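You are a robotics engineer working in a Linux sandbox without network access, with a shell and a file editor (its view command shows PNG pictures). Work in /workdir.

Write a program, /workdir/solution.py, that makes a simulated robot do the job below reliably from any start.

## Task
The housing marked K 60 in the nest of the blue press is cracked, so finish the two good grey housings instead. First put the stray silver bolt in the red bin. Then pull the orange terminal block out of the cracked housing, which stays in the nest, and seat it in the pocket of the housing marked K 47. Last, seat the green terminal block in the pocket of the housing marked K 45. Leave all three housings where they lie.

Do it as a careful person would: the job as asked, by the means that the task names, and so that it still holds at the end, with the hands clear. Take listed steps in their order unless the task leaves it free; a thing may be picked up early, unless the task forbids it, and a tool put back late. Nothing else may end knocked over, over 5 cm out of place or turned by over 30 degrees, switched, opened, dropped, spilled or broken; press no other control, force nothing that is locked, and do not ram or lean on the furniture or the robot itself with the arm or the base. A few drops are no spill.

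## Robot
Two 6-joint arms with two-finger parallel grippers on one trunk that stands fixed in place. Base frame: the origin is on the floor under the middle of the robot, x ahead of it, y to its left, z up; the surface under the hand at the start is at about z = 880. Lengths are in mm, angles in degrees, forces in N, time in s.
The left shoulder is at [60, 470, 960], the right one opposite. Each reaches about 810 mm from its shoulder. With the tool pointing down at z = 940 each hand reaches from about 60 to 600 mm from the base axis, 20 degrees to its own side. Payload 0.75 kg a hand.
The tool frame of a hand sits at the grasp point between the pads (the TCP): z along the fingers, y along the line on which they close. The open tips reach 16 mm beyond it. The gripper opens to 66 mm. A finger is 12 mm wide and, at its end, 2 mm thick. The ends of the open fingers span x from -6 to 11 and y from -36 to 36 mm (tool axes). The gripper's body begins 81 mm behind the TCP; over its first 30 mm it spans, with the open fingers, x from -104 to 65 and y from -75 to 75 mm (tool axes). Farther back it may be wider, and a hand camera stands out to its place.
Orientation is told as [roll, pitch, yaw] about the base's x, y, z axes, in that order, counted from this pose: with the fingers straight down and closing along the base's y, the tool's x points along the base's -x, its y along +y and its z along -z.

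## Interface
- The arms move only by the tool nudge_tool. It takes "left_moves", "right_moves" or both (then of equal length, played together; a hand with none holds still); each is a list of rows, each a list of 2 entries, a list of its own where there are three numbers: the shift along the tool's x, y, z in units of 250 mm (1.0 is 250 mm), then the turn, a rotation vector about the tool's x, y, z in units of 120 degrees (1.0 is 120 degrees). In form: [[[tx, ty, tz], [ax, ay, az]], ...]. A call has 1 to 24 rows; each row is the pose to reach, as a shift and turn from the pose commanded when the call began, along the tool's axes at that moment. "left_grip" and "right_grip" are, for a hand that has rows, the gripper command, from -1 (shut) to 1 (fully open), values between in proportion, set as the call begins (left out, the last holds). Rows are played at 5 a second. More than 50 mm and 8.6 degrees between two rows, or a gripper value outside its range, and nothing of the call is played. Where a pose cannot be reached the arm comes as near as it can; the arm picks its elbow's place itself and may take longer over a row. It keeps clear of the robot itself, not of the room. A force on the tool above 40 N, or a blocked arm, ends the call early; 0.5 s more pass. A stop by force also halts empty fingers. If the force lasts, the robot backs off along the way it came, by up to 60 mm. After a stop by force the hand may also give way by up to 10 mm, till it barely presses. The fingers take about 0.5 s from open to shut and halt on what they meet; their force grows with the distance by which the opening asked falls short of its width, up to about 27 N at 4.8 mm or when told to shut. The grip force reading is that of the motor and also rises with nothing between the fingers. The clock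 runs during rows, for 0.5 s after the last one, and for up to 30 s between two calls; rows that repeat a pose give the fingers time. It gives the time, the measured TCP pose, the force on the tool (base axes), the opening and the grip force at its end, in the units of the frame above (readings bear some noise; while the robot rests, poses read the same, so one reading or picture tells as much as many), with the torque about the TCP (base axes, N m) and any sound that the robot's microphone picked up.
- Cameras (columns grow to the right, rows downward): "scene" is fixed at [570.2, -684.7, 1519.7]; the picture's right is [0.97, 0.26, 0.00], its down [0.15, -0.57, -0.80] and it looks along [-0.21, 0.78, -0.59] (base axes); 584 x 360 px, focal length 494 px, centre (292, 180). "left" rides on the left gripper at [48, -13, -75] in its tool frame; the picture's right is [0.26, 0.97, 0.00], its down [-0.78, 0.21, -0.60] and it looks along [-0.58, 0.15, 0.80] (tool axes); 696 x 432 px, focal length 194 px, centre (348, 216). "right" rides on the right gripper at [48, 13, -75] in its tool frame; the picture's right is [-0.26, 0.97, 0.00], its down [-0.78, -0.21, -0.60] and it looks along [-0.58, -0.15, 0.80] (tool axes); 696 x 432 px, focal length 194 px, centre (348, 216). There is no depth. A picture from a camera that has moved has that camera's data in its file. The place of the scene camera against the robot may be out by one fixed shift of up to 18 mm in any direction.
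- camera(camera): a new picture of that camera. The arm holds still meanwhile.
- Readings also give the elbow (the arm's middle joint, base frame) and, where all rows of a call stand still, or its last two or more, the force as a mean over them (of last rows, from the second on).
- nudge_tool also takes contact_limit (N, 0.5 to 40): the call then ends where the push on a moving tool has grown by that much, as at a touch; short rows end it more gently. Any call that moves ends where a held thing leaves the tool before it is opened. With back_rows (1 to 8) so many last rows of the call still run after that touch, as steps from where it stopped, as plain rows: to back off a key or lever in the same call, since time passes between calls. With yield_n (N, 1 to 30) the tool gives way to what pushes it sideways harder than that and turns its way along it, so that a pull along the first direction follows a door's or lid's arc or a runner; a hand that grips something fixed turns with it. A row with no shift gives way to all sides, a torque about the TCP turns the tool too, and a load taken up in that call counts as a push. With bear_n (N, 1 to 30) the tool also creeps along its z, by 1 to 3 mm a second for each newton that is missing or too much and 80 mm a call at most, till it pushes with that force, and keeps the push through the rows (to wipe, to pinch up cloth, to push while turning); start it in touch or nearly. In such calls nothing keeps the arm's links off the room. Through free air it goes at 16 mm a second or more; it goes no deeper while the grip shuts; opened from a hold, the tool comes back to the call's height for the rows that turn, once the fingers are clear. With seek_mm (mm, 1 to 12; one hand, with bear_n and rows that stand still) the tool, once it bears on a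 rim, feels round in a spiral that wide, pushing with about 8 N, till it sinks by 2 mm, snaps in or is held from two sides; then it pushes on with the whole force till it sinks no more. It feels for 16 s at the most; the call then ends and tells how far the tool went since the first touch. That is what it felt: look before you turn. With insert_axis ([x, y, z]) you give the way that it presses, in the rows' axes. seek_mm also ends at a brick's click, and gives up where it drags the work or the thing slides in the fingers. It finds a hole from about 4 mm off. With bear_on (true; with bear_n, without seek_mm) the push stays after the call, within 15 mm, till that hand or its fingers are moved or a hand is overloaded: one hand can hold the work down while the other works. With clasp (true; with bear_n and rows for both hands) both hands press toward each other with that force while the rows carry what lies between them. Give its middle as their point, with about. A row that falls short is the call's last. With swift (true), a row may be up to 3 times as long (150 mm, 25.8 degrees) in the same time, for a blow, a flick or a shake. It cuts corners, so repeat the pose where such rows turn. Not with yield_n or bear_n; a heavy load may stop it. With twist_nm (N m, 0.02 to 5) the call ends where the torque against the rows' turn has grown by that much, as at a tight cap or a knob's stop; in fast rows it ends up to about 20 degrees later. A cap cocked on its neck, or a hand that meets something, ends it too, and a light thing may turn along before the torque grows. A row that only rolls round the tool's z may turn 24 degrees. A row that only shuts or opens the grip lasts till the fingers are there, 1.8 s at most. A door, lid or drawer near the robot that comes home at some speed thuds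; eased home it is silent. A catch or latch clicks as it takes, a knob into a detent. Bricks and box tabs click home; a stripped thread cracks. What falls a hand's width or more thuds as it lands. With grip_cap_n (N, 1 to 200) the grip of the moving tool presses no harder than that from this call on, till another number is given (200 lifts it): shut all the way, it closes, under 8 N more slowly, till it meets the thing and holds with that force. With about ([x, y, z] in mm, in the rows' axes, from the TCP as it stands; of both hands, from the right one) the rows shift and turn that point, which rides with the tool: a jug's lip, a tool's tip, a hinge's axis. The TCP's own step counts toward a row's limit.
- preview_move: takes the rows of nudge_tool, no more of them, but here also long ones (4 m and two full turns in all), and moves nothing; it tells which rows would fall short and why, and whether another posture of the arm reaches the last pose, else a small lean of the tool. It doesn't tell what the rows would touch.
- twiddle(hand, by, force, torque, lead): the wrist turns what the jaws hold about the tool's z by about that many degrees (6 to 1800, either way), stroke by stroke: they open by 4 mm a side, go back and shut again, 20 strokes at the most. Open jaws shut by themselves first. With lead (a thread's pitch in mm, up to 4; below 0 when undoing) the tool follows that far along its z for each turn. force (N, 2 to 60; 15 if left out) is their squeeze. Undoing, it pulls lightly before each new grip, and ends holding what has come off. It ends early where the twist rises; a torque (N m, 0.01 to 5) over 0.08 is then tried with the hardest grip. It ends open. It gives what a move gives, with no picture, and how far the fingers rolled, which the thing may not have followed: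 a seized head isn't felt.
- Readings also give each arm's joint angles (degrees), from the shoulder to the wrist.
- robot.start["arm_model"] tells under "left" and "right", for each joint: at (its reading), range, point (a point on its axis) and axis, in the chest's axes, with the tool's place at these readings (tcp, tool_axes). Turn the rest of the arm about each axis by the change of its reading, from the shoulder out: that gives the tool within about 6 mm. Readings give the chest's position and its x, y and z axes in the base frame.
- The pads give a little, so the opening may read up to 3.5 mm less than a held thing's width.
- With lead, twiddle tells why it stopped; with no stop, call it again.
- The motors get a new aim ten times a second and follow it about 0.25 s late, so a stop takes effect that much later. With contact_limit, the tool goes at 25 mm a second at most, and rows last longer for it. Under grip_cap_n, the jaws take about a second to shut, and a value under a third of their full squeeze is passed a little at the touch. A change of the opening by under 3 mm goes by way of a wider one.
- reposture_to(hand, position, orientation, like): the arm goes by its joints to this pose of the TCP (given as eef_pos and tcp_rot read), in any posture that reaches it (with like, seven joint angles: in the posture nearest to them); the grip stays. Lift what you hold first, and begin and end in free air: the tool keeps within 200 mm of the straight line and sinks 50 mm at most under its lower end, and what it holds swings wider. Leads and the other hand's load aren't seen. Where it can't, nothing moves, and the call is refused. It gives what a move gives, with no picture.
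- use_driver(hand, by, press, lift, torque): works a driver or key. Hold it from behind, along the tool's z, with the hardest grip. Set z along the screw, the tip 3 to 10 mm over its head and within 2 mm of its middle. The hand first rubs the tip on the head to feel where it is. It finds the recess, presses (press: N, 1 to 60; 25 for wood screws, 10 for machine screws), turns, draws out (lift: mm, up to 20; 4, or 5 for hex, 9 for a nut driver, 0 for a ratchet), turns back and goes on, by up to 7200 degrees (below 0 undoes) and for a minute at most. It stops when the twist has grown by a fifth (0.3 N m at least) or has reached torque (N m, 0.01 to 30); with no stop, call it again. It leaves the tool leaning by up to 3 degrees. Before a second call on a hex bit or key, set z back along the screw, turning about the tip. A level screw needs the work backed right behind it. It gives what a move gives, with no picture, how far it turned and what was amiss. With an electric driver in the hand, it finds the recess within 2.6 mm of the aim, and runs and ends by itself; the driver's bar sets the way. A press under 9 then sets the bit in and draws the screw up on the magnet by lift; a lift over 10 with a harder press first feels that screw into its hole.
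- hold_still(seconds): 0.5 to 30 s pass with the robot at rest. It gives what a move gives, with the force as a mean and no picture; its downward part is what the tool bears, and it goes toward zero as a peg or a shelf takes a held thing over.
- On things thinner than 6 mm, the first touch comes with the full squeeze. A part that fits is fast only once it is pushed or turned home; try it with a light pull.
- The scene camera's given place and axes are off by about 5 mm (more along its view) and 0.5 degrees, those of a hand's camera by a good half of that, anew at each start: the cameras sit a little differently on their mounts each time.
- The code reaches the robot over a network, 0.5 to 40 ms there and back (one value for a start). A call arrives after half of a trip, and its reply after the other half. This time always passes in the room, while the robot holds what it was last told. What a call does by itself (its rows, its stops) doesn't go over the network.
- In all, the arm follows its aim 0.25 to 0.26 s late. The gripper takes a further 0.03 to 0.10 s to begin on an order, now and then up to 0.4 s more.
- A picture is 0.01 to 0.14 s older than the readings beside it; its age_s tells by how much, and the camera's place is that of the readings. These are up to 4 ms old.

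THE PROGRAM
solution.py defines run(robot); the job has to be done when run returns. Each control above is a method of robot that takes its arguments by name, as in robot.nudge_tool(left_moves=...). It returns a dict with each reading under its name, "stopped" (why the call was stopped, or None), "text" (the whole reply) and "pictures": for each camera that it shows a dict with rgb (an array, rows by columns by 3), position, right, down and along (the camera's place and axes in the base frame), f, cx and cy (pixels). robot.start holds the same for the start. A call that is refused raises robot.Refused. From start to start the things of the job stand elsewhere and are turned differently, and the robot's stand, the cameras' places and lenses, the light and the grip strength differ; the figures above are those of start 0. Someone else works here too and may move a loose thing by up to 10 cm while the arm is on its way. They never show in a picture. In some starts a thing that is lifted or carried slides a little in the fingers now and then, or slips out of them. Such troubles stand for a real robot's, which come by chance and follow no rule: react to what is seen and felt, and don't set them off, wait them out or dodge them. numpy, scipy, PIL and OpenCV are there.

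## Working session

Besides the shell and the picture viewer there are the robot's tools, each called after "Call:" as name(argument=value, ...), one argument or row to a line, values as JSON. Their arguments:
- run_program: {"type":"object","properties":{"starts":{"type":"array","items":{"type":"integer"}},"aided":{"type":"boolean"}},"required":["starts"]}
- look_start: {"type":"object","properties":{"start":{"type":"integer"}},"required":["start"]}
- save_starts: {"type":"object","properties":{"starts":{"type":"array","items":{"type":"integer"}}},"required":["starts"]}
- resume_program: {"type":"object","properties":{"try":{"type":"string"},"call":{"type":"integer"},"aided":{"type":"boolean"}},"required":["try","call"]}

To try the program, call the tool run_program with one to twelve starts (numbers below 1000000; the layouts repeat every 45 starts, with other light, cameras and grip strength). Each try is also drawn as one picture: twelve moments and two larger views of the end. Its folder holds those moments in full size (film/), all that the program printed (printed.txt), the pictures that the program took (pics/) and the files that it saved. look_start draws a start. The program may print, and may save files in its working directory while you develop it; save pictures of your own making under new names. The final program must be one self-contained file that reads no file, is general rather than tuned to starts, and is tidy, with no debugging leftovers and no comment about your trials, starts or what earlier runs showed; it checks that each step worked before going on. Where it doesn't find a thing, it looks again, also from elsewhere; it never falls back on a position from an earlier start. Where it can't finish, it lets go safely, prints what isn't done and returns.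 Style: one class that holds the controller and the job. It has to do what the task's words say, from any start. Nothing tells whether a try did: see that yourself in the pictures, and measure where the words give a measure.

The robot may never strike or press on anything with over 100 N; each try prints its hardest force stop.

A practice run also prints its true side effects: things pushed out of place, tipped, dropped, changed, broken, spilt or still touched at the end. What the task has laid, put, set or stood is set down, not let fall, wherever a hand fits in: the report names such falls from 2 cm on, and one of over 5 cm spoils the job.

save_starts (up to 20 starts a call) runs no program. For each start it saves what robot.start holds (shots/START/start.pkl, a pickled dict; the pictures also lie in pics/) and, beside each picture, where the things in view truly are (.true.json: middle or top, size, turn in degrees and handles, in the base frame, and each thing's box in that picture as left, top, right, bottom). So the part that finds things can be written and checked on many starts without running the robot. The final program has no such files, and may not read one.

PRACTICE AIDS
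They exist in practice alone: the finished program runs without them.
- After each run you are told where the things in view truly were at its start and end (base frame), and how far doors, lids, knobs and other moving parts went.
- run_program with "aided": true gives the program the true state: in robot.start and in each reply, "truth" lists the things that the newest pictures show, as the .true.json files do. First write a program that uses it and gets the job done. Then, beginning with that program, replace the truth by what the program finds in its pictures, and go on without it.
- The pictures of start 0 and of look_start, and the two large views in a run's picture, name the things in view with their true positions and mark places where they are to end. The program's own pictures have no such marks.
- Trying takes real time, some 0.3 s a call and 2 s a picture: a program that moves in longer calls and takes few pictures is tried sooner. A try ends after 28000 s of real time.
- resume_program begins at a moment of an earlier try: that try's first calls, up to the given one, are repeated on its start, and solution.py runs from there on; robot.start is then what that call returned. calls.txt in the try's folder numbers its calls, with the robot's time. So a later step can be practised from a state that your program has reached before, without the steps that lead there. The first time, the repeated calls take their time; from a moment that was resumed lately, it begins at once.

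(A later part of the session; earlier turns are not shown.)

```bash
cd /workdir; wc dev/p4.py; sed -n 1,420p dev/p4.py
```

```text
  746  4031 39114 dev/p4.py


# --------------------------------------------------------------------------------------- job

class Job:
    """The controller and the job. A RuntimeError is a setback: the step is then taken up again."""

    HOVER = 95.0

    def __init__(self, robot):
        self.robot, self.state = robot, robot.start
        chest = np.array(robot.start["chest position"])
        self.shoulder = {hand: chest + robot.start["arm_model"][hand]["point"][1] for hand in HANDS}
        self.aim, self.aim_known = {}, {}
        for hand in HANDS:
            self.guess_aim(hand)
        self.play = {hand: JOINT_PLAY for hand in HANDS}
        self.bias = {hand: np.zeros(6) for hand in HANDS}
        self.mount = {hand: self.find_mount(hand) for hand in HANDS}
        self.hand = None
        self.things = {}
        self.held = None
        self.bin_shift = np.zeros(3)

    # ------------------------------------------------------------------------------- moving

    def reading(self, hand):
        axes = Rotation.from_euler("xyz", self.state[hand + "_tcp_rot"], degrees=True).as_matrix()
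        return pose(self.state[hand + "_eef_pos"], axes @ FINGERS_DOWN)

    def joints(self, hand):
        return arm_joints(self.shoulder[hand], self.reading(hand))

    def tool(self):
        """The working hand's pose: its reading, corrected by what its camera has shown."""
        return nudged(self.reading(self.hand), self.bias[self.hand])

    def opening(self):
        return self.state[self.hand + "_opening"]

    def guess_aim(self, hand):
        """The robot does not tell the pose it was last told; the next free move puts this guess right."""
        self.aim[hand] = arm_links(self.shoulder[hand], self.joints(hand) - JOINT_PLAY.mean(axis=0))[2]
        self.aim_known[hand] = False

    def send(self, aims, **options):
        hand, rows = self.hand, []
        for aim in aims:
            rows += list(line_between(rows[-1] if rows else self.aim[hand], aim, 30 if self.held else 48, 8.4))
        for first in range(0, len(rows), 24):
            steps = inverse(self.aim[hand]) @ rows[first:first + 24]
            moves = [[(step[:3, 3] / 250).tolist(), (turn_of(step[:3, :3]) / 120).tolist()] for step in steps]
            self.state = self.robot.nudge_tool(**{hand + "_moves": moves}, **options)
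            stopped = self.state["stopped"]
            self.aim[hand] = self.aim[hand] @ steps[-1]
            if stopped:
                self.state = self.robot.hold_still(seconds=1.0)
                self.guess_aim(hand)
            if self.held and self.opening() < 0.4 * self.held.width - 2:
                name, self.held = self.held.name, None
                self.things[name] = level(*self.tool()[:2, 3], BENCH + 10)
                raise RuntimeError(f"{name}: slipped out of the fingers")
            if stopped:
                raise RuntimeError(stopped)

    def grip(self, opening, rows=2):
        self.send([self.aim[self.hand]] * rows, **{self.hand + "_grip": min(1, 2 * opening / FULL_OPENING - 1)})

    def follow(self, path, free=True):
        """Plays a path of poses, leading each joint by its play, which it learns from free moves."""
        hand, shoulder = self.hand, self.shoulder[self.hand]
        joints = arm_joints(shoulder, np.vstack([[self.reading(hand)], nudged(np.array(path), -self.bias[hand])]))
        way = np.clip(np.diff(joints, axis=0) * len(path) / 0.1, -1, 1)
        rising, falling = self.play[hand]
        lag = (rising + falling) / 2 + np.vstack([way[0], way]) * (rising - falling) / 2
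        aims = arm_links(shoulder, joints - lag)[2]
        self.send([*aims, aims[-1]])
        miss = self.joints(hand) - joints[-1]
        if free and self.aim_known[hand]:
            lesson = np.clip(miss, -0.8, 0.8) * (0.2 + np.outer((0.1, -0.1), way[-1]))
            self.play[hand] = np.clip(self.play[hand] + lesson, JOINT_PLAY - 1.2, JOINT_PLAY + 1.2)
        elif free:
            self.aim[hand] = arm_links(shoulder, joints[-1] - lag[-1] + miss)[2]
            self.aim_known[hand] = True

    def move(self, goal, step=15):
        self.follow(line_between(self.tool(), goal, step))

    def press(self, goal):
        """A slow move that may end in contact."""
        self.follow(line_between(self.tool(), goal, 4), free=False)

    def sink(self, depth):
        """Lowers the hand, or leans on what it touches, by the shoulder alone, so that it keeps its aim."""
        hand, shoulder = self.hand, self.shoulder[self.hand]
        aim = arm_joints(shoulder, self.aim[hand])
        aim[1] = max(aim[1], self.joints(hand)[1] - self.play[hand][0, 1])
        turn = np.degrees(depth / np.linalg.norm(self.tool()[:2, 3] - shoulder[:2])) * np.eye(6)[1]
        self.send(arm_links(shoulder, np.linspace(aim, aim + turn, 4))[2])

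    def above(self, hand, tools, height):
        """Poses on the way out from tool poses: straight up at first, then also back."""
        shift = height * UP - 0.8 * max(0, height - 25) * tools[..., :3, 2] * (1, 1, 0)
        wrist = tools[..., :3, 3] - HAND_LENGTH * tools[..., :3, 2] - self.shoulder[hand]
        before, after = (np.linalg.norm(span, axis=-1, keepdims=True) for span in (wrist + 20 * UP, wrist + shift))
        overreach = np.maximum(after - np.maximum(before, 585), 0)
        return shifted(tools, shift - 1.2 * overreach * unit((wrist + shift) * (1, 1, 0)))

    def rise(self, height):
        self.follow([self.above(self.hand, self.tool(), h) for h in np.linspace(0, height, 2 + int(height / 15))[1:]])

    def travel(self, goal):
        """Goes to a pose in free air by the lowest way that keeps clear of everything."""
        hand, shoulder, start = self.hand, self.shoulder[self.hand], self.tool()
        points = self.body(hand, self.opening())
        ways = []
        for cruise in BENCH + np.arange(35 if self.held else 105, 230, 20):
            lifts = [max(0, cruise - apply(end, points)[:, 2].min()) for end in (start, goal)]
            up, down = ([self.above(hand, end, h) for h in np.linspace(0, lift, 1 + int(np.ceil(lift / 20)))]
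                        for end, lift in zip((start, goal), lifts))
            across = swing_between(shoulder, up[-1], down[-1])
            way = np.array([*up, *across, *down[::-1]])
            gaps = self.clearance(apply(way, points)).min(axis=1)
            leaving, arriving = (np.abs(apply(way, points) - apply(way[end], points)).max(axis=(1, 2)) for end in (0, -1))
            wanted = np.minimum(30, np.minimum(gaps[0] + leaving / 5, gaps[-1] + arriving / 5) - 4)
            ways.append((np.max(wanted - gaps), gaps.min(), way))
            if ways[-1][0] <= 0:
                break
        shortfall, gap, way = min(ways, key=lambda option: option[0])
        if shortfall > 5 and gap < 8:
            raise RuntimeError("no free way")
        self.follow(way[1:])

    def park(self):
        if self.hand:
            if self.tool()[2, 3] < BENCH + 80:
                self.rise(40)
            self.travel(pointing(self.shoulder[self.hand] + (250, 0, 150), 0, 0))
            self.hand = None

    def work_with(self, hand):
        if hand != self.hand:
            self.park()
            self.hand = hand

    # ----------------------------------------------------------------------------- planning

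    def body(self, hand, opening):
        points = hand_points(hand, opening)
        return np.vstack([points, self.load()]) if self.held else points

    def load(self):
        return apply(self.held.pose, lattice(*SOLIDS[self.held.name][-1], 14))

    def clearance(self, points, skip=(), things=None):
        """How far points are from the bench and from the things on it."""
        gaps = np.full(points.shape[:-1], 999.0) if "bench" in skip else points[..., 2] - BENCH
        for name, frame in (things or self.things).items():
            if name not in skip:
                gaps = np.minimum(gaps, distance_from(points, frame, SOLIDS[name]))
        return gaps

    def inland(self, places):
        """How far places are from the bench's edge."""
        return -distance_from(places, self.things["press"], [BENCH_TOP])

    def strain(self, hand, tools, openings, skip=(), things=None):
        """What speaks against each tool pose and the way out from it: joint limits and lack of room."""
        stages = np.array([self.above(hand, tools, height) for height in (0, 20, 55, self.HOVER)])
        joints = arm_joints(self.shoulder[hand], stages)
        spare = joint_room(joints).min(axis=0)
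        possible = (spare > 0) & (np.ptp(joints, axis=0).max(axis=1) < 90)
        costs = np.where(possible, 3 * np.maximum(1 - spare / 12, 0) ** 2, np.inf)
        openings = np.broadcast_to(openings, costs.shape)
        for opening in np.unique(openings[possible]):
            chosen = possible & (openings == opening)
            points = hand_points(hand, opening)
            behind_tips = FINGERTIP[2] - points[:, 2]
            places = apply(stages[:, chosen], points)
            gaps = np.minimum(self.clearance(places, (*skip, "bench"), things),
                              np.where(behind_tips > 20, places[..., 2] - BENCH, 99))
            room = (gaps / np.minimum(2 + behind_tips / 10, 13)).min(axis=(0, 2))
            costs[chosen] += np.where(room > 0.1, 4 * np.maximum(1.5 - room, 0) ** 2, np.inf)
        return costs

    def best_grasp(self, name, grasps, sequel, skip=()):
        """The cheapest hand and grip for a thing; sequel gives the costs of what follows the grip."""
        options = []
        for hand in HANDS:
            tools = self.things[name] @ grasps.poses
            costs = grasps.costs + self.strain(hand, tools, grasps.openings, skip)
            possible = np.isfinite(costs)
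            if possible.any():
                costs[possible] += sequel(hand, grasps.poses[possible])
            if hand == self.hand:
                costs -= 0.7 * np.exp(-np.abs(tools - self.tool())[:, :3, :3].max(axis=(1, 2)))
            best = costs.argmin()
            options.append(SimpleNamespace(hand=hand, pose=grasps.poses[best], opening=grasps.openings[best],
                                           cost=costs[best]))
        return min(options, key=lambda option: option.cost)

    def viewpoints(self, place, count):
        """The nearer hand, and poses from which its camera sees a place from different sides."""
        hand = min(HANDS, key=lambda hand: np.linalg.norm(place - self.shoulder[hand]) - 40 * (hand == self.hand))
        heading, tilt = combinations(range(0, 360, 15), (0, 15, 30, 45, -15, -30, -45))
        tools = self.above(hand, pointing(place, heading, tilt), max(60, BENCH + 115 - place[2]))
        joints = arm_joints(self.shoulder[hand], tools)
        gaps = self.clearance(apply(tools, hand_points(hand, FULL_OPENING))).min(axis=1)
        eyes = (tools @ self.mount[hand])[:, :3, 3]
        hidden = self.clearance(np.linspace(eyes, place, 40)[:-8], ["bench"]).min(axis=0) < 4
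        costs = np.where((joint_room(joints) > 0) & (gaps > 22),
                         np.abs(tilt) / 20 + np.abs(joints[:, 5]) / 120 + 10 * hidden, np.inf)
        chosen = []
        while len(chosen) < count and np.isfinite(costs.min()):
            chosen.append(costs.argmin())
            costs[np.linalg.norm(eyes - eyes[chosen[-1]], axis=1) < 60] = np.inf
        return hand, tools[chosen]

    # ------------------------------------------------------------------------------- seeing

    def find_mount(self, hand):
        """Where the camera truly sits on the hand, from the fingers' outline in its picture."""
        picture = self.robot.start["pictures"][hand]
        view = make_view(picture, inverse(self.reading(hand)) @ camera_pose(picture))
        view.rgb = np.minimum(view.rgb, 120)
        edges = finger_edges(self.state[hand + "_opening"])
        fits = [fit_edges(view, level(x, y, 0), edges, (12, 8, 5, 3, 2, 2), (3, 3, 3, 0.3, 0.3, 0.3),
                          expected=np.eye(4)) for x, y in ((0, 0), (3, 3), (3, -3), (-3, 3), (-3, -3))]
        return inverse(max(fits, key=lambda fit: fit.marks).pose) @ view.camera

    def look(self):
        picture = self.robot.camera(camera=self.hand)["pictures"][self.hand]
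        view = make_view(picture, self.tool() @ self.mount[self.hand])
        view.blind = silhouette(view, finger_solids(self.tool(), self.opening()), 3)
        return view

    def look_at_scene(self):
        picture = self.robot.camera(camera="scene")["pictures"]["scene"]
        return make_view(picture, camera_pose(picture))

    def look_around(self, place, count):
        """Views of a place from up to count sides, each taken only when it is asked for."""
        hand, tools = self.viewpoints(place, count)
        for tool in tools:
            self.work_with(hand)
            self.travel(tool)
            if self.opening() < 45:
                self.grip(FULL_OPENING)
            yield self.look()

    def search_places(self, near):
        places = [np.array([x, y, BENCH + 15]) for x in (330, 520) for y in (-330, -160, 0, 160, 330)]
        return sorted(places, key=lambda place: np.linalg.norm(place - near))

    def level_on(self, view, frame, height, top=np.eye(3), trust=1.0):
        """Corrects the hand's pose, and a view's, by a thing in it that lies flat at a known height."""
        tool, upward = self.tool(), frame[:3, :3] @ top[2]
        turned = nudged(tool, np.r_[0, 0, 0, unit(np.cross(upward, UP)) * trust * angle_between(upward, UP)])
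        change = turned @ inverse(tool)
        change = raised(change, trust * (height - (change @ frame)[2, 3]))
        self.bias[self.hand] = twist_between(self.reading(self.hand), change @ tool)
        view.camera = change @ view.camera
        return change @ frame

    def spot_housing(self, view, near, reach):
        """The pose of a loose housing within reach mm of where it was, or None."""
        grey = hiding(view, view.blind | coloured(view))
        fit = fit_edges(grey, near, HOUSING_EDGES, (5, 3, 2, 2), (3, 3, 3, 0.7, 0.7, 1.5))
        if (fit.share < 0.65 or fit.marks < 12) and reach:
            guesses = [near] + housing_guesses(view, near[:2, 3] - reach, near[:2, 3] + reach, 3)
            fits = [fit_housing(grey, guess) for guess in guesses]
            fit = max(fits, key=lambda fit: min(fit.marks, 60) - gap_between(near, fit.pose)[0] / 10)
        return self.level_on(view, fit.pose, BENCH + RIM_HEIGHT) if fit.share > 0.55 and fit.marks > 12 else None

    def see_housing(self, view, name, reach=15):
        frame = self.spot_housing(view, self.things[name], reach)
        if frame is None or read_label(view, frame) not in (name, None):
            return False
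        self.things[name] = frame
        return True

    def see_bin(self, view):
        """Updates the bin's pose where enough of it shows."""
        fit = fit_bin(view, self.things["bin"], (10, 10, 0.5, 0.3, 0.3, 3))
        red = np.mean(colour_mask(view, "red") & ~view.blind)
        if (fit.share < 0.6 or fit.cover < 0.6) and red > 0.04 and (frame := find_bin(view)) is not None:
            fit = fit_bin(view, frame, (10, 10, 0.5, 0.3, 0.3, 3))
        seen = fit.share > 0.6 and fit.cover > 0.6 and fit.count >= 15
        if seen:
            self.things["bin"] = level(*fit.pose[:2, 3], BENCH, yaw_of(fit.pose))
        return seen

    def see_nest(self, view):
        """Updates the press and the cracked housing with the orange block in it."""
        edges, tint, frame = np.vstack([NEST_EDGES, SEATED_EDGES]), COLOURS["orange"][3], self.things[NEST]
        if view.camera[2, 3] - frame[2, 3] > 55:
            fit = fit_housing(view, frame, edges, tint)
            for blob in colour_blobs(view, "orange", frame[2, 3] + 8)[:3]:
                if fit.share < 0.55 and np.linalg.norm(blob.place - frame[:3, 3]) < 70:
                    fit = fit_housing(view, level(*blob.place[:2], frame[2, 3], yaw_of(frame)), edges, tint)
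        else:
            fit = fit_edges(view, slide_onto_edges(view, [frame], edges, 4, tint), edges, (4, 3, 2, 2),
                            (1.5, 1.5, 1.5, 0.1, 0.1, 0.1), tint, frame)
        if fit.share < 0.45 or fit.count < 40:
            return False
        self.things["press"] = self.things[NEST] = self.level_on(view, fit.pose, BENCH + NEST_RIM_HEIGHT)
        self.things["orange"] = self.things[NEST] @ SEATED
        return True

    def see_block(self, view, colour, afresh=False):
        """Updates a loose block's pose; afresh, it may lie anywhere in the view and on any side."""
        near = self.things[colour]
        self.see_near_housing(view, near[:3, 3], 110)
        fit = fit_block(view, colour, near, (4, 4, 4, 1.5, 1.5, 3))
        if afresh or not fit.sure:
            blobs = [blob for blob in colour_blobs(view, colour, BENCH + 14) if on_bench(blob.place)
                     and 15 < blob.width < 75 and np.linalg.norm(blob.place - near[:3, 3]) < 200]
            if not blobs:
                return False
            fit = find_block(view, colour, blobs[0])
            if not fit.sure or (afresh and fit.marks < 6):
                self.things[colour] = fit.pose if fit.sure else level(*blobs[0].place)
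                return False
        top = upper_side(fit.pose)
        flat = angle_between(fit.pose[:3, :3] @ top[2], UP) < 8
        if flat and self.clearance(np.r_[fit.pose[:2, 3], BENCH + 2], (colour, "bench")) > 8:
            fit.pose = self.level_on(view, fit.pose, BENCH + np.abs(top[2]) @ BLOCK_HALF, top, trust=0.5)
        self.things[colour] = fit.pose
        return True

    def see_held_block(self, view):
        """Measures how the block sits in the fingers, and hides it in the view."""
        colour, bare = self.held.name, hiding(view, np.zeros_like(view.blind))
        expected = self.tool() @ self.held.pose
        fit = fit_block(bare, colour, expected, (3, 3, 3, 4, 4, 4))
        near = silhouette(view, [apply(expected, 1.6 * BLOCK_CORNERS)])
        if not fit.sure and (blobs := colour_blobs(hiding(view, ~near), colour, expected[2, 3])):
            turns = combinations(range(-24, 25, 8), range(-60, 61, 8), range(-24, 25, 8)).T @ self.tool()[:3, :3].T
            fit = match_block(bare, colour, blobs[0].mask, nudged(expected, np.c_[0 * turns, turns]), [8] * 6, 40)
        if fit.sure:
            slid = np.any(np.greater(gap_between(expected, fit.pose), (2, 3)))
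            frame = fit.pose if slid else nudged(expected, twist_between(expected, fit.pose) / 2)
            self.held.pose = inverse(self.tool()) @ frame
        view.blind |= silhouette(view, [apply(self.tool() @ self.held.pose, BLOCK_CORNERS)], 3)
        return fit.sure

    def see_bolt(self, view):
        """Checks that the bolt still lies where it did, and corrects its place."""
        self.see_near_housing(view, self.things["bolt"][:3, 3])
        lie, shine = refine_bolt([view], bolt_lie(self.things["bolt"]), np.array([2, 2, 0.2, 2, 1]))
        if shine > 0.3:
            self.things["bolt"] = bolt_pose(lie)
        return shine > 0.3

    def see_near_housing(self, view, place, radius=200):
        name = min(HOUSINGS, key=lambda name: np.linalg.norm(self.things[name][:3, 3] - place))
        near = np.linalg.norm(self.things[name][:3, 3] - place) < radius
        return name if near and self.see_housing(view, name, 120) else None

    # ------------------------------------------------------------------------------ finding

    def note_layout(self, view):
        """Notes the press, the bin and the green block where they are still unknown."""
        if "press" not in self.things and (frame := find_press(view)) is not None:
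            self.things.update({"press": frame, NEST: frame, "orange": frame @ SEATED})
        if "bin" not in self.things and (frame := find_bin(view)) is not None:
            self.things["bin"] = frame
        if "green" not in self.things and (place := block_place(view, "green")) is not None:
            self.things["green"] = level(*place)

    def name_housing(self, guess):
        """Reads the label of a housing that was seen from afar; gives how far off that sight was."""
        for view in self.look_around(apply(guess, (25, 0, 0)), 3):
            frame = self.spot_housing(view, guess, 120)
            if frame is not None and (name := read_label(view, frame)):
                self.things[name] = frame
                return frame[:3, 3] - guess[:3, 3]
        return None

    def survey(self):
        wanted = {"press", "bin", "green", *HOUSINGS}
        first = self.look_at_scene()
        self.note_layout(first)
        for hand in HANDS:
            self.work_with(hand)
        self.park()
        second = self.look_at_scene()
        self.note_layout(second)
        guesses = []
        for new in find_housings(first) + find_housings(second):
            if all(gap_between(new, old)[0] > 60 for old in guesses + [self.things.get(NEST, pose())]):
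                guesses.append(new)
        misses = [self.name_housing(guess) for guess in sorted(guesses, key=lambda guess: -guess[1, 3])]
        misses = [miss for miss in misses if miss is not None and np.linalg.norm(miss) < 45]
        for name in self.things.keys() - set(HOUSINGS) if misses else ():
            self.things[name] = shifted(self.things[name], np.mean(misses, axis=0))
        for place in self.search_places(self.shoulder["right"]):
            if wanted <= self.things.keys():
                return True
            for view in self.look_around(place + 70 * UP, 2):
                self.note_layout(view)
                for guess in find_housings(view):
                    if all(gap_between(guess, frame)[0] > 40 for frame in self.things.values()):
                        self.name_housing(guess)
        raise RuntimeError("not found: " + ", ".join(sorted(wanted - self.things.keys())))

    def inspect_block(self, colour, place, leads=2):
        """Looks at a place from up to three sides, and goes after the block if it shows off to one side."""
        self.things[colour] = level(*place)
        for view in self.look_around(place, 3):
            seen = self.see_block(view, colour, afresh=True)
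            shown = np.r_[self.things[colour][:2, 3], BENCH + 15]
            self.see_bin(view)
            if leads and np.linalg.norm(shown - place) > 55:
                return self.inspect_block(colour, shown, leads - 1)
            if seen:
                return True
        return False

    def find_loose_block(self, colour):
```

```bash
cd /workdir; sed -n 421,900p dev/p4.py
```

```text
        """Looks where the block was, then where the scene camera shows it, then all over the bench."""
        last = self.things[colour][:3, 3]
        if self.inspect_block(colour, last):
            return
        self.park()
        shown = block_place(self.look_at_scene(), colour)
        places = ([] if shown is None else [shown]) + self.search_places(last)
        if not any(self.inspect_block(colour, place) for place in places):
            raise RuntimeError(f"the {colour} block is not to be seen")

    def find_stray_bolt(self):
        """Looks from three sides where the bolt was, then round the housings, then all over the bench."""
        places = [self.things[name][:3, 3] for name in ("bolt", *HOUSINGS) if name in self.things]
        for place in places + self.search_places(places[0]):
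            for _ in range(3):
                views, anchors = [], []
                for view in self.look_around(place, 3):
                    name = self.see_near_housing(view, place)
                    self.see_bin(view)
                    press = silhouette(view, [apply(self.things["press"], corners(*box)) for box in PRESS_BOXES], 5)
                    views.append(hiding(view, view.blind | press))
                    anchors.append((name, self.things.get(name)))
                for view, (name, frame) in zip(views, anchors):
                    if name and gap_between(frame, self.things[name])[0] < 12:
                        view.camera = self.things[name] @ inverse(frame) @ view.camera
                lie, shine = find_bolt(views)
                if lie is None or max(glint(view, lie[None])[0] for view in views) < 0.55:
                    break
                if shine > 0.5 and np.linalg.norm(lie[:2] - place[:2]) < 75:
                    self.things["bolt"] = bolt_pose(lie)
                    return
                place = lie[:3]
        raise RuntimeError("the bolt is not to be seen")

    # ----------------------------------------------------------------------------- handling

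    def pick(self, name, grasps_for, sequel, see, skip):
        """Plans a grip, steers into it by the camera, and closes the fingers."""
        for _ in range(4):
            grasps = grasps_for(self.things[name])
            grasp = self.best_grasp(name, grasps, sequel, skip)
            if name != "bin":
                unhindered = self.best_grasp(name, grasps, sequel, (*skip, "bin"))
                if grasp.cost > unhindered.cost + 3 and self.make_room(name, unhindered, grasp.cost, skip):
                    continue
            if np.isinf(grasp.cost):
                raise RuntimeError(f"{name}: no hand can get a grip")
            self.work_with(grasp.hand)
            hover = self.above(self.hand, self.things[name] @ grasp.pose, self.HOVER - 15)
            if np.all(np.less(gap_between(self.tool(), hover), (35, 14))):
                break
            self.travel(hover)
            self.track(name, see, 60)
        else:
            raise RuntimeError(f"{name}: no settled plan for a grip")
        self.grip(grasp.opening)
        for height in (50, 25, 10, 0, 0, 0):
            self.move(self.above(self.hand, self.things[name] @ grasp.pose, height), 15 if height else 5)
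            self.track(name, see, 12)
            if gap_between(self.tool(), self.things[name] @ grasp.pose)[0] < 1.6:
                break
        self.grip(0, rows=4)
        if self.opening() < (0.3 if name == "bin" else 5):
            self.grip(grasp.opening)
            raise RuntimeError(f"{name}: the fingers closed on nothing")
        self.held = SimpleNamespace(name=name, pose=inverse(self.tool()) @ self.things.pop(name), width=self.opening())

    def track(self, name, see, tolerance):
        before, view = self.things[name], self.look()
        if not see(view) or gap_between(before, self.things[name])[0] > tolerance:
            raise RuntimeError(f"{name}: not where it was")
        if name != "bin":
            self.see_bin(view)

    def release(self, spare):
        held, self.held = self.held, None
        self.things[held.name] = self.tool() @ held.pose
        self.grip(self.opening() + spare, rows=3)

    def lay_down(self, goal):
        self.move(self.above(self.hand, goal, 25))
        self.move(raised(goal, 8), 8)
        self.press(raised(goal, -1))
        self.release(14)
        self.rise(self.HOVER - 15)

    def bin_can_slide(self, shift):
        outline = apply(self.things["bin"], lattice((-95, -95, 5), (95, 95, 15), 10))
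        gaps = self.clearance(outline + np.linspace(0 * shift, shift, 10)[:, None], ("bin", "bench")).min(axis=1)
        inland = self.inland(self.things["bin"][:3, 3] + np.array([0 * shift, shift]))
        return gaps.min() >= min(12, gaps[0] - 1) and inland[1] >= min(70, inland[0])

    def make_room(self, name, grasp, hindered_cost, skip):
        """Slides the bin out of the way of a grip, if that helps."""
        tool = (self.things[name] @ grasp.pose)[None]
        free_cost = self.strain(grasp.hand, tool, grasp.opening, (*skip, "bin"))[0]
        options = []
        for heading, distance in product(np.arange(0, 360, 22.5), (25, 45, 65, 90)):
            shift = about("z", heading)[:, 0] * distance
            if self.bin_can_slide(shift):
                things = {**self.things, "bin": shifted(self.things["bin"], shift)}
                strain = self.strain(grasp.hand, tool, grasp.opening, skip, things)[0] - free_cost
                options.append((grasp.cost + 2 * strain + distance / 60, shift))
        cost, shift = min(options, key=lambda option: option[0], default=(np.inf, None))
        helps = cost < hindered_cost and distance_from(tool[0, :3, 3], self.things["bin"], [BIN_BOX]) > 0
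        if helps:
            self.slide_bin(shift)
        return helps

    def slide_bin(self, shift):
        def sequel(hand, grasps):
            return self.strain(hand, shifted(self.things["bin"], shift) @ grasps, 40, ["bin"])

        self.pick("bin", bin_grasps, sequel, lambda view: self.see_bin(view) or self.tool()[2, 3] < BENCH + 135, ())
        start = self.tool()
        try:
            self.move(shifted(start, shift + 3 * UP), 8)
        finally:
            self.bin_shift += (self.tool() - start)[:3, 3] * (1, 1, 0)
            self.release(30)
        self.rise(60)
        self.see_bin(self.look())

    def seating_costs(self, hand, grasps, housing, skip=()):
        """What speaks against seating a block that is gripped so, without changing the grip."""
        tools = self.things[housing] @ SEATED @ grasps
        tips, eyes = apply(grasps, [FINGERTIP])[:, 0], (grasps @ self.mount[hand])[:, :3, 3]
        fitting = (tips[:, 2] > -1) & (eyes[:, 2] > 48) & (grasps[:, 2, 2] < -0.68)
        costs = np.full(len(grasps), np.inf)
        if fitting.any():
            openings = np.where(np.abs(grasps[fitting, 0, 1]) > 0.7, 43, 33)
            costs[fitting] = self.strain(hand, tools[fitting], openings, (housing, *skip))
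        return costs + np.maximum(75 - eyes[:, 2], 0) / 15

    def pick_block(self, colour, housing, in_nest=False):
        def sequel(hand, grasps):
            return np.minimum(self.seating_costs(hand, grasps, housing, [colour]),
                              4 + set_down_costs(inverse(grasps)).min(axis=1))

        if in_nest:
            self.pick(colour, lambda block: block_grasps(block, (0, 4, -4), 8.5), sequel, self.see_nest, (colour, NEST))
        else:
            self.pick(colour, lambda block: block_grasps(block, (0, 10, -10, 22, -22), 9), sequel,
                      lambda view: self.see_block(view, colour), (colour,))

    def set_down(self, near):
        """Puts what the hand holds on a free part of the bench, within easy reach of a shoulder."""
        spots = combinations(range(270, 640, 25), range(-450, 451, 25), [BENCH + 10]).T
        gaps = np.minimum(self.clearance(spots, ["bench"]), self.inland(spots) - 15)
        spot_costs = (np.linalg.norm(spots - self.tool()[:3, 3], axis=1) / 150 + np.maximum(75 - gaps, 0) / 12
                      + np.maximum(np.linalg.norm(spots - near, axis=1) - 470, 0) / 40)
        tilt_costs = set_down_costs(self.held.pose)
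        spot, heading, tilt = np.int32(combinations(np.flatnonzero(gaps > 40), range(0, 360, 15), np.argsort(tilt_costs)[:3]))
        tools = lowered_onto(pointing(spots[spot], heading, SET_DOWN_TILTS[tilt]), self.load(), BENCH)
        joints = arm_joints(self.shoulder[self.hand], tools)
        effort = np.abs(joints - arm_joints(self.shoulder[self.hand], self.tool())).max(axis=1) / 150
        costs = np.where(joint_room(joints) > 5, spot_costs[spot] + tilt_costs[tilt] + effort, np.inf)
        likely = np.argsort(costs)[:600]
        costs = costs[likely] + self.strain(self.hand, tools[likely], self.opening() + 14)
        if np.isinf(costs.min()):
            raise RuntimeError("no free place on the bench")
        goal = tools[likely[costs.argmin()]]
        self.travel(self.above(self.hand, goal, 40))
        self.lay_down(goal)

    def misfit(self, housing, reach=0):
        """The held block's shift and turn from its seat, in the housing's axes."""
        view = self.look()
        if not (self.see_held_block(view) and self.see_housing(view, housing, reach)):
            raise RuntimeError(f"{housing}: block and pocket are not both in sight")
        return twist_between(SEATED, inverse(self.things[housing]) @ self.tool() @ self.held.pose)

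    def over_seat(self, housing, height):
        return self.things[housing] @ raised(SEATED, height) @ inverse(self.held.pose)

    def enter_pocket(self, housing):
        """Lines the block up just over the rim and lowers it; if it lands there, slides it till it drops in."""
        self.move(self.over_seat(housing, 26))
        self.misfit(housing, 15)
        for _ in range(4):
            self.move(self.over_seat(housing, POCKET_DEPTH + 4), 6)
            if np.abs(self.misfit(housing)[:2]).max() < 0.8:
                break
        for depth in (3.5, 3.5, 5):
            self.press(self.over_seat(housing, POCKET_DEPTH - depth))
            if self.misfit(housing)[2] < POCKET_DEPTH - 2.5:
                return True
        return False

    def insert(self, housing):
        for _ in range(3):
            before = self.things[housing]
            self.travel(self.above(self.hand, self.over_seat(housing, 0), 55))
            self.misfit(housing, 130)
            if gap_between(before, self.things[housing])[0] < 20:
                break
        if not any(self.enter_pocket(housing) for _ in range(3)):
            raise RuntimeError(f"{housing}: the block does not enter the pocket")
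        self.press(self.over_seat(housing, 1))
        for _ in range(3):
            self.sink(3)
            if self.misfit(housing)[2] < 1.2:
                break
        self.release(6)
        self.move(raised(self.tool(), 20), 7)
        self.rise(30)

    def is_seated(self, view, colour, housing):
        if not self.see_housing(view, housing, 120):
            return False
        seat = self.things[housing]
        fit = fit_edges(view, seat, SEATED_EDGES, (6, 4, 3, 2, 2), (1, 1, 4, 3, 3, 2), COLOURS[colour][3])
        miss = twist_between(seat, fit.pose)
        return fit.share > 0.55 and np.abs(miss[:3]).max() < 2.2 and np.abs(miss[3:]).max() < 5

    # -------------------------------------------------------------------------------- steps

    def bolt_is_binned(self):
        return distance_from(self.things["bolt"][:3, 3] + 10 * UP, self.things["bin"], [BIN_BOX]) < -6

    def bin_bolt(self):
        if not self.held:
            self.find_stray_bolt()
            if self.bolt_is_binned():
                return True
            self.pick("bolt", bolt_grasps, lambda hand, grasps: 0, self.see_bolt, ("bolt",))
            self.rise(self.HOVER)
        for _ in range(3):
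            before, goal = self.things["bin"], self.place_in_bin()
            self.travel(self.above(self.hand, goal, self.HOVER + 15))
            if not self.see_bin(self.look()) and (frame := find_bin(self.look_at_scene())) is not None:
                self.things["bin"] = frame
            if gap_between(before, self.things["bin"])[0] < 25:
                break
        goal = self.place_in_bin()
        self.travel(self.above(self.hand, goal, self.HOVER))
        self.lay_down(goal)
        lie, shine = refine_bolt([self.look()], bolt_lie(self.things["bolt"]), np.array([10, 10, 3, 15, 10]))
        self.things["bolt"] = bolt_pose(lie)
        return shine > 0.4 and self.bolt_is_binned()

    def place_in_bin(self):
        x, y, heading, tilt = combinations((0, 20, -20, 40, -40), (0, 20, -20, 40, -40), range(0, 360, 30), range(-30, 46, 15))
        tools = lowered_onto(self.things["bin"] @ pointing(np.c_[x, y, 0 * x], heading, tilt), self.load(), BENCH + BIN_FLOOR + 2)
        bolts = tools @ self.held.pose
        turning = np.abs(tools - self.tool())[:, :3, :3].max(axis=(1, 2))
        costs = (self.strain(self.hand, tools, self.opening() + 14) + (x * x + y * y) / 1000
                 + (bolts[:, 2, 3] - BENCH) / 6 + turning)
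        if np.isinf(costs.min()):
            raise RuntimeError("the bin is out of reach")
        return tools[costs.argmin()]

    def pull_orange(self):
        if "orange" not in self.things or gap_between(self.things["orange"], self.things[NEST] @ SEATED)[0] > 5:
            return True
        for view in self.look_around(self.things[NEST][:3, 3] - 60 * self.things[NEST][:3, 1], 3):
            if self.see_nest(view):
                self.see_bin(view)
                break
        self.pick_block("orange", "K 47", in_nest=True)
        self.move(raised(self.tool(), 22), 4)
        self.rise(12)
        view = self.look()
        self.see_held_block(view)
        fit = fit_housing(view, self.things[NEST], NEST_EDGES)
        self.note = (fit.share, fit.count, twist_between(self.things[NEST], fit.pose))
        return True

    def seat(self, colour, housing):
        """Takes the block one stage nearer to its seat, and tells whether it is seated."""
        if not self.held:
            if gap_between(self.things[colour], self.things[housing])[0] < 10:
                if any(self.is_seated(view, colour, housing) for view in self.look_around(self.things[housing][:3, 3], 2)):
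                    return True
            self.find_loose_block(colour)
            self.pick_block(colour, housing)
            self.rise(30)
            self.see_held_block(self.look())
        if self.seating_costs(self.hand, inverse(self.held.pose)[None], housing)[0] > 9:
            self.set_down(min(self.shoulder.values(), key=lambda at: np.linalg.norm(at - self.things[housing][:3, 3])))
            return False
        self.insert(housing)
        return self.is_seated(self.look(), colour, housing)

    def return_bin(self):
        for share in (1, 0.8, 0.6):
            if np.linalg.norm(self.bin_shift) > 20 and self.bin_can_slide(-share * self.bin_shift):
                self.slide_bin(-share * self.bin_shift)
        return np.linalg.norm(self.bin_shift) < 40

    def attempt(self, step, tries):
        for _ in range(tries):
            try:
                if step():
                    return True
            except (RuntimeError, self.robot.Refused) as setback:
                print("Setback:", setback)
                with suppress(RuntimeError):
                    if self.hand and self.tool()[2, 3] < BENCH + 110:
                        self.rise(35)
        return False

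    def clear_hands(self):
        if self.held:
            self.set_down(self.shoulder[self.hand])
        self.park()
        return True

    def run(self):
        steps = [("finding the things on the bench", self.survey, 2),
                 ("putting the bolt in the red bin", self.bin_bolt, 8),
                 ("pulling the orange block out of K 60", self.pull_orange, 6),
                 ("seating the orange block in K 47", lambda: self.seat("orange", "K 47"), 12),
                 ("seating the green block in K 45", lambda: self.seat("green", "K 45"), 12)]
        while steps and self.attempt(*steps[0][1:]):
            steps.pop(0)
        if self.held:
            self.attempt(self.clear_hands, 3)
        for step in (("sliding the bin back", self.return_bin, 3), ("clearing the hands", self.clear_hands, 3)):
            if not self.attempt(*step[1:]):
                steps.append(step)
        print("Not done: " + "; ".join(step[0] for step in steps) if steps else "The job is done.")


def run(robot):
    Job(robot).run()
```

```bash
cd /workdir; cat dev/tracer.py dev/wrapper.py dev/tr dev/replay.py dev/t14.py dev/build.sh
```

```text
"""Dev-only tracing of Job methods."""
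import job,numpy as np,time,pickle,functools,traceback
from job import *
np.set_printoptions(suppress=True,linewidth=250,precision=1)
def fmt(x):
    if isinstance(x,np.ndarray):
        if x.shape==(4,4): return '<%.0f %.0f %.1f y%.0f t%.0f>'%(*x[:3,3],yaw_of(x),angle_between(x[:3,2],UP))
        return str(x) if x.size<9 else 'arr'
    if isinstance(x,(float,np.floating)): return '%.2f'%x
    if isinstance(x,SimpleNamespace): return '' if hasattr(x,'rgb') or hasattr(x,'poses') else '{'+' '.join(k+'='+fmt(v) for k,v in vars(x).items() if k not in('doubt','mask'))+'}'
    if isinstance(x,(tuple,list)): return '('+','.join(map(fmt,x[:6]))+')'
    return '' if callable(x) else str(x)
class Log:
    def __init__(s,r): s.r=r; s.start=r.start; s.Refused=r.Refused; s.log=[('start',{},r.start)]
    def __getattr__(s,n):
        def f(**kw):
            o=getattr(s.r,n)(**kw); s.log.append((n,kw,o))
            if n=='camera': o['snap']=pickle.dumps({k:v for k,v in vars(s.job).items() if k not in('robot','state')})
            extra=[l for l in o['text'].split('\n') if not l.startswith(('left_','right_','chest','time_s','taken','left joints','right joints','stops so far'))]
            if extra: say('!!',n,[e[:230] for e in extra])
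            return o
        return f
depth=0; R=None; out=None
def say(*a): print('%3d'%(len(R.log)-1) if R else '',' '*depth,*a,file=out,flush=True)
def wrap(owner,name,mode):
    f=getattr(owner,name)
    @functools.wraps(f)
    def g(*a,**k):
        global depth
        args=' '.join(filter(None,map(fmt,a[1:] if owner is Job else a)))
        if mode=='in': say('>',name,args,'t=%.0f'%a[0].state['time_s']); depth+=1
        try: o=f(*a,**k)
        except RuntimeError as e:
            if not hasattr(e,'told'): e.told=1; say('XX',name,e)
            raise
        finally:
            if mode=='in': depth-=1
        if mode=='out': say(name,args if owner is Job else '','->',fmt(o))
        if mode=='mv': J=a[0]; say(name,args,'err',twist_between(a[1],J.tool())[:3],'q',arm_joints(J.shoulder[J.hand],J.reading(J.hand)).round().astype(int),'bias',J.bias[J.hand][2:5])
        if mode=='see' and (o or name!='see_bin'): J=a[0]; n={'see_nest':NEST,'see_bolt':'bolt','see_bin':'bin'}.get(name) or (a[2] if len(a)>2 else None); say(name,o,fmt(J.things[n]) if n else twist_between(np.eye(4),J.held.pose),LAST)
        return o
    setattr(owner,name,g)
LAST=''
_fe=job.fit_edges
def fe(*a,**k):
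    global LAST
    o=_fe(*a,**k); LAST='[%.2f %d %d]'%(o.share,o.count,o.marks); return o
job.fit_edges=fe
for n in 'survey bin_bolt pull_orange seat return_bin pick slide_bin set_down insert lay_down find_stray_bolt find_loose_block park release'.split(): wrap(Job,n,'in')
for n in 'sink best_grasp misfit is_seated name_housing make_room'.split(): wrap(Job,n,'out')
for n in 'move travel'.split(): wrap(Job,n,'mv')
for n in 'see_nest see_bolt see_bin see_block see_housing see_held_block'.split(): wrap(Job,n,'see')
for n in 'find_bolt find_block'.split(): wrap(job,n,'out')
def run(robot):
    global R,out
    out=open('trace.txt','w'); R=Log(robot); t0=time.process_time()
    if robot.start.get('time_s',1)>0:
        import replay
        run,i,*done=open('/workdir/dev/resume.txt').read().split(); J=R.job=replay.at(run,int(i)); R.start=J.robot.start; R.log=[('start',{},R.start),('state',{},J.state)]; J.robot=R; np.set_printoptions(precision=1)
        if not hasattr(J,'aim_known'): J.aim_known=dict.fromkeys(HANDS,False)
        for n in done: setattr(Job,n,lambda s:True) if n!='orange' else setattr(Job,'seat',(lambda f:lambda s,c,h:c=='orange' or f(s,c,h))(Job.seat))
    else: J=R.job=Job(R)
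    try: J.run()
    except Exception: traceback.print_exc(file=out); raise
    finally:
        say('cpu %.0f'%(time.process_time()-t0),getattr(J,'note','')); 
        for n,kw,o in R.log[1:]:
            for p in o.get('pictures',{}).values(): p['rgb']=cv2.imencode('.png',p['rgb'])[1]
        pickle.dump(R.log,open('log.pkl','wb'))
import sys; sys.path.insert(0,'/workdir/dev')
from tracer import run
#!/bin/sh
# tr RUN FROMCALL TOCALL
awk -v a=$2 -v b=$3 '$1>=a && $1<=b' /workdir/runs/$1/trace.txt | grep -v "see_bin\|see_housing True\|,bin)\|${4:-zzzz}" | sed 's/  */ /g' | cut -c1-170
"""J=at('014_start8',call) restores the Job as it was at a camera call; J.look() gives that view."""
from job import *
import job,pickle,functools,glob
from sheet import sheet
np.set_printoptions(suppress=True,linewidth=220,precision=2)
@functools.lru_cache(3)
def load(run): return pickle.load(open(glob.glob(f'/workdir/runs/{run}')[0]+'/log.pkl','rb'))
class Fake:
    class Refused(Exception): pass
    def __init__(s,o): s.o=o
    def camera(s,camera):
        return {'pictures':{k:{**p,'rgb':cv2.imdecode(p['rgb'],1)} for k,p in s.o['pictures'].items()}}
def cams(run,a=0,b=99999): return [i for i,e in enumerate(load(run)) if e[0]=='camera' and a<=i<=b and e[1]['camera']!='scene']
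def at(run,i):
    log=load(run); J=Job.__new__(Job); vars(J).update(pickle.loads(log[i][2]['snap'])); J.robot=Fake(log[i][2]); J.robot.start=log[0][2]; k=i
    while 'left_eef_pos' not in log[k][2]: k-=1
    J.state=log[k][2]
    return J
def draw(v,items=(),box=None,sc=2,text=''):
    im=cv2.resize(np.clip(v.rgb,0,255).astype(np.uint8)[:,:,::-1],None,fx=sc,fy=sc,interpolation=cv2.INTER_CUBIC)
    for F,E,c in items:
        E=np.asarray(E); P=visible_edges(v,F,E)[1] if E.shape[1]>3 else project(v,apply(F,E))
        for p in P: cv2.circle(im,tuple(np.clip(np.round((p+.5)*sc-.5),-9999,9999).astype(int).tolist()),1,c,-1)
    if box: im=im[int(box[1]*sc):int(box[3]*sc),int(box[0]*sc):int(box[2]*sc)].copy()
    cv2.putText(im,str(text),(4,16),0,0.5,(0,255,255),2)
    return im
def save(ims,cols,name='a'): cv2.imwrite('/workdir/view/'+name+'.png',sheet(ims,cols))
from replay import *
from scipy.optimize import least_squares
D={'left':[],'right':[]}
def add(run,calls,name,true):
    for i in calls:
        J=at(run,i); v=J.look()
        if J.held: J.see_held_block(v)
        if name not in J.things: J.things[name]=true
        ok=J.see_nest(v) if name==NEST else J.see_housing(v,name,60)
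        if ok: D[J.hand].append((J.shoulder[J.hand],J.joints(J.hand),true@inverse(J.things[name])@J.tool()))
add('017_start8',[3,5,10,109,111,113],'K 45',level(374,171,900,-55))
add('014_start8',[8,173,175,179,185],'K 45',level(375,171,900,-55))
add('013_start8',[11,13,15,18,23,29,96,98],'K 47',level(418,-209-50,900,-90))
add('013_start8',[47,49,52],NEST,level(658,-78,930,-90))
for h,L in D.items():
    def res(x): return np.array([twist_between(shifted(arm_links(s,q+x[:6])[2]@pose(x[6:9]),x[9:12]),T) for s,q,T in L])
    print(h); r0=res(np.zeros(12))
    f=least_squares(lambda x:np.r_[(res(x)*(1,1,1,2,2,2)).ravel(),x[6:]*50],np.zeros(12))
    g=least_squares(lambda x:np.r_[(res(x)*(1,1,1,2,2,2)).ravel(),x[6:]*.2],np.zeros(12))
    for (s,q,T),a,b,c in zip(L,r0,res(f.x),res(g.x)): print(q.round(),a.round(1),b.round(1),c.round(1))
    print(f.x,g.x)
#!/bin/sh
cd /workdir/dev; cat p1.py p2.py $(ls p3.py p4.py 2>/dev/null) > job.py
```

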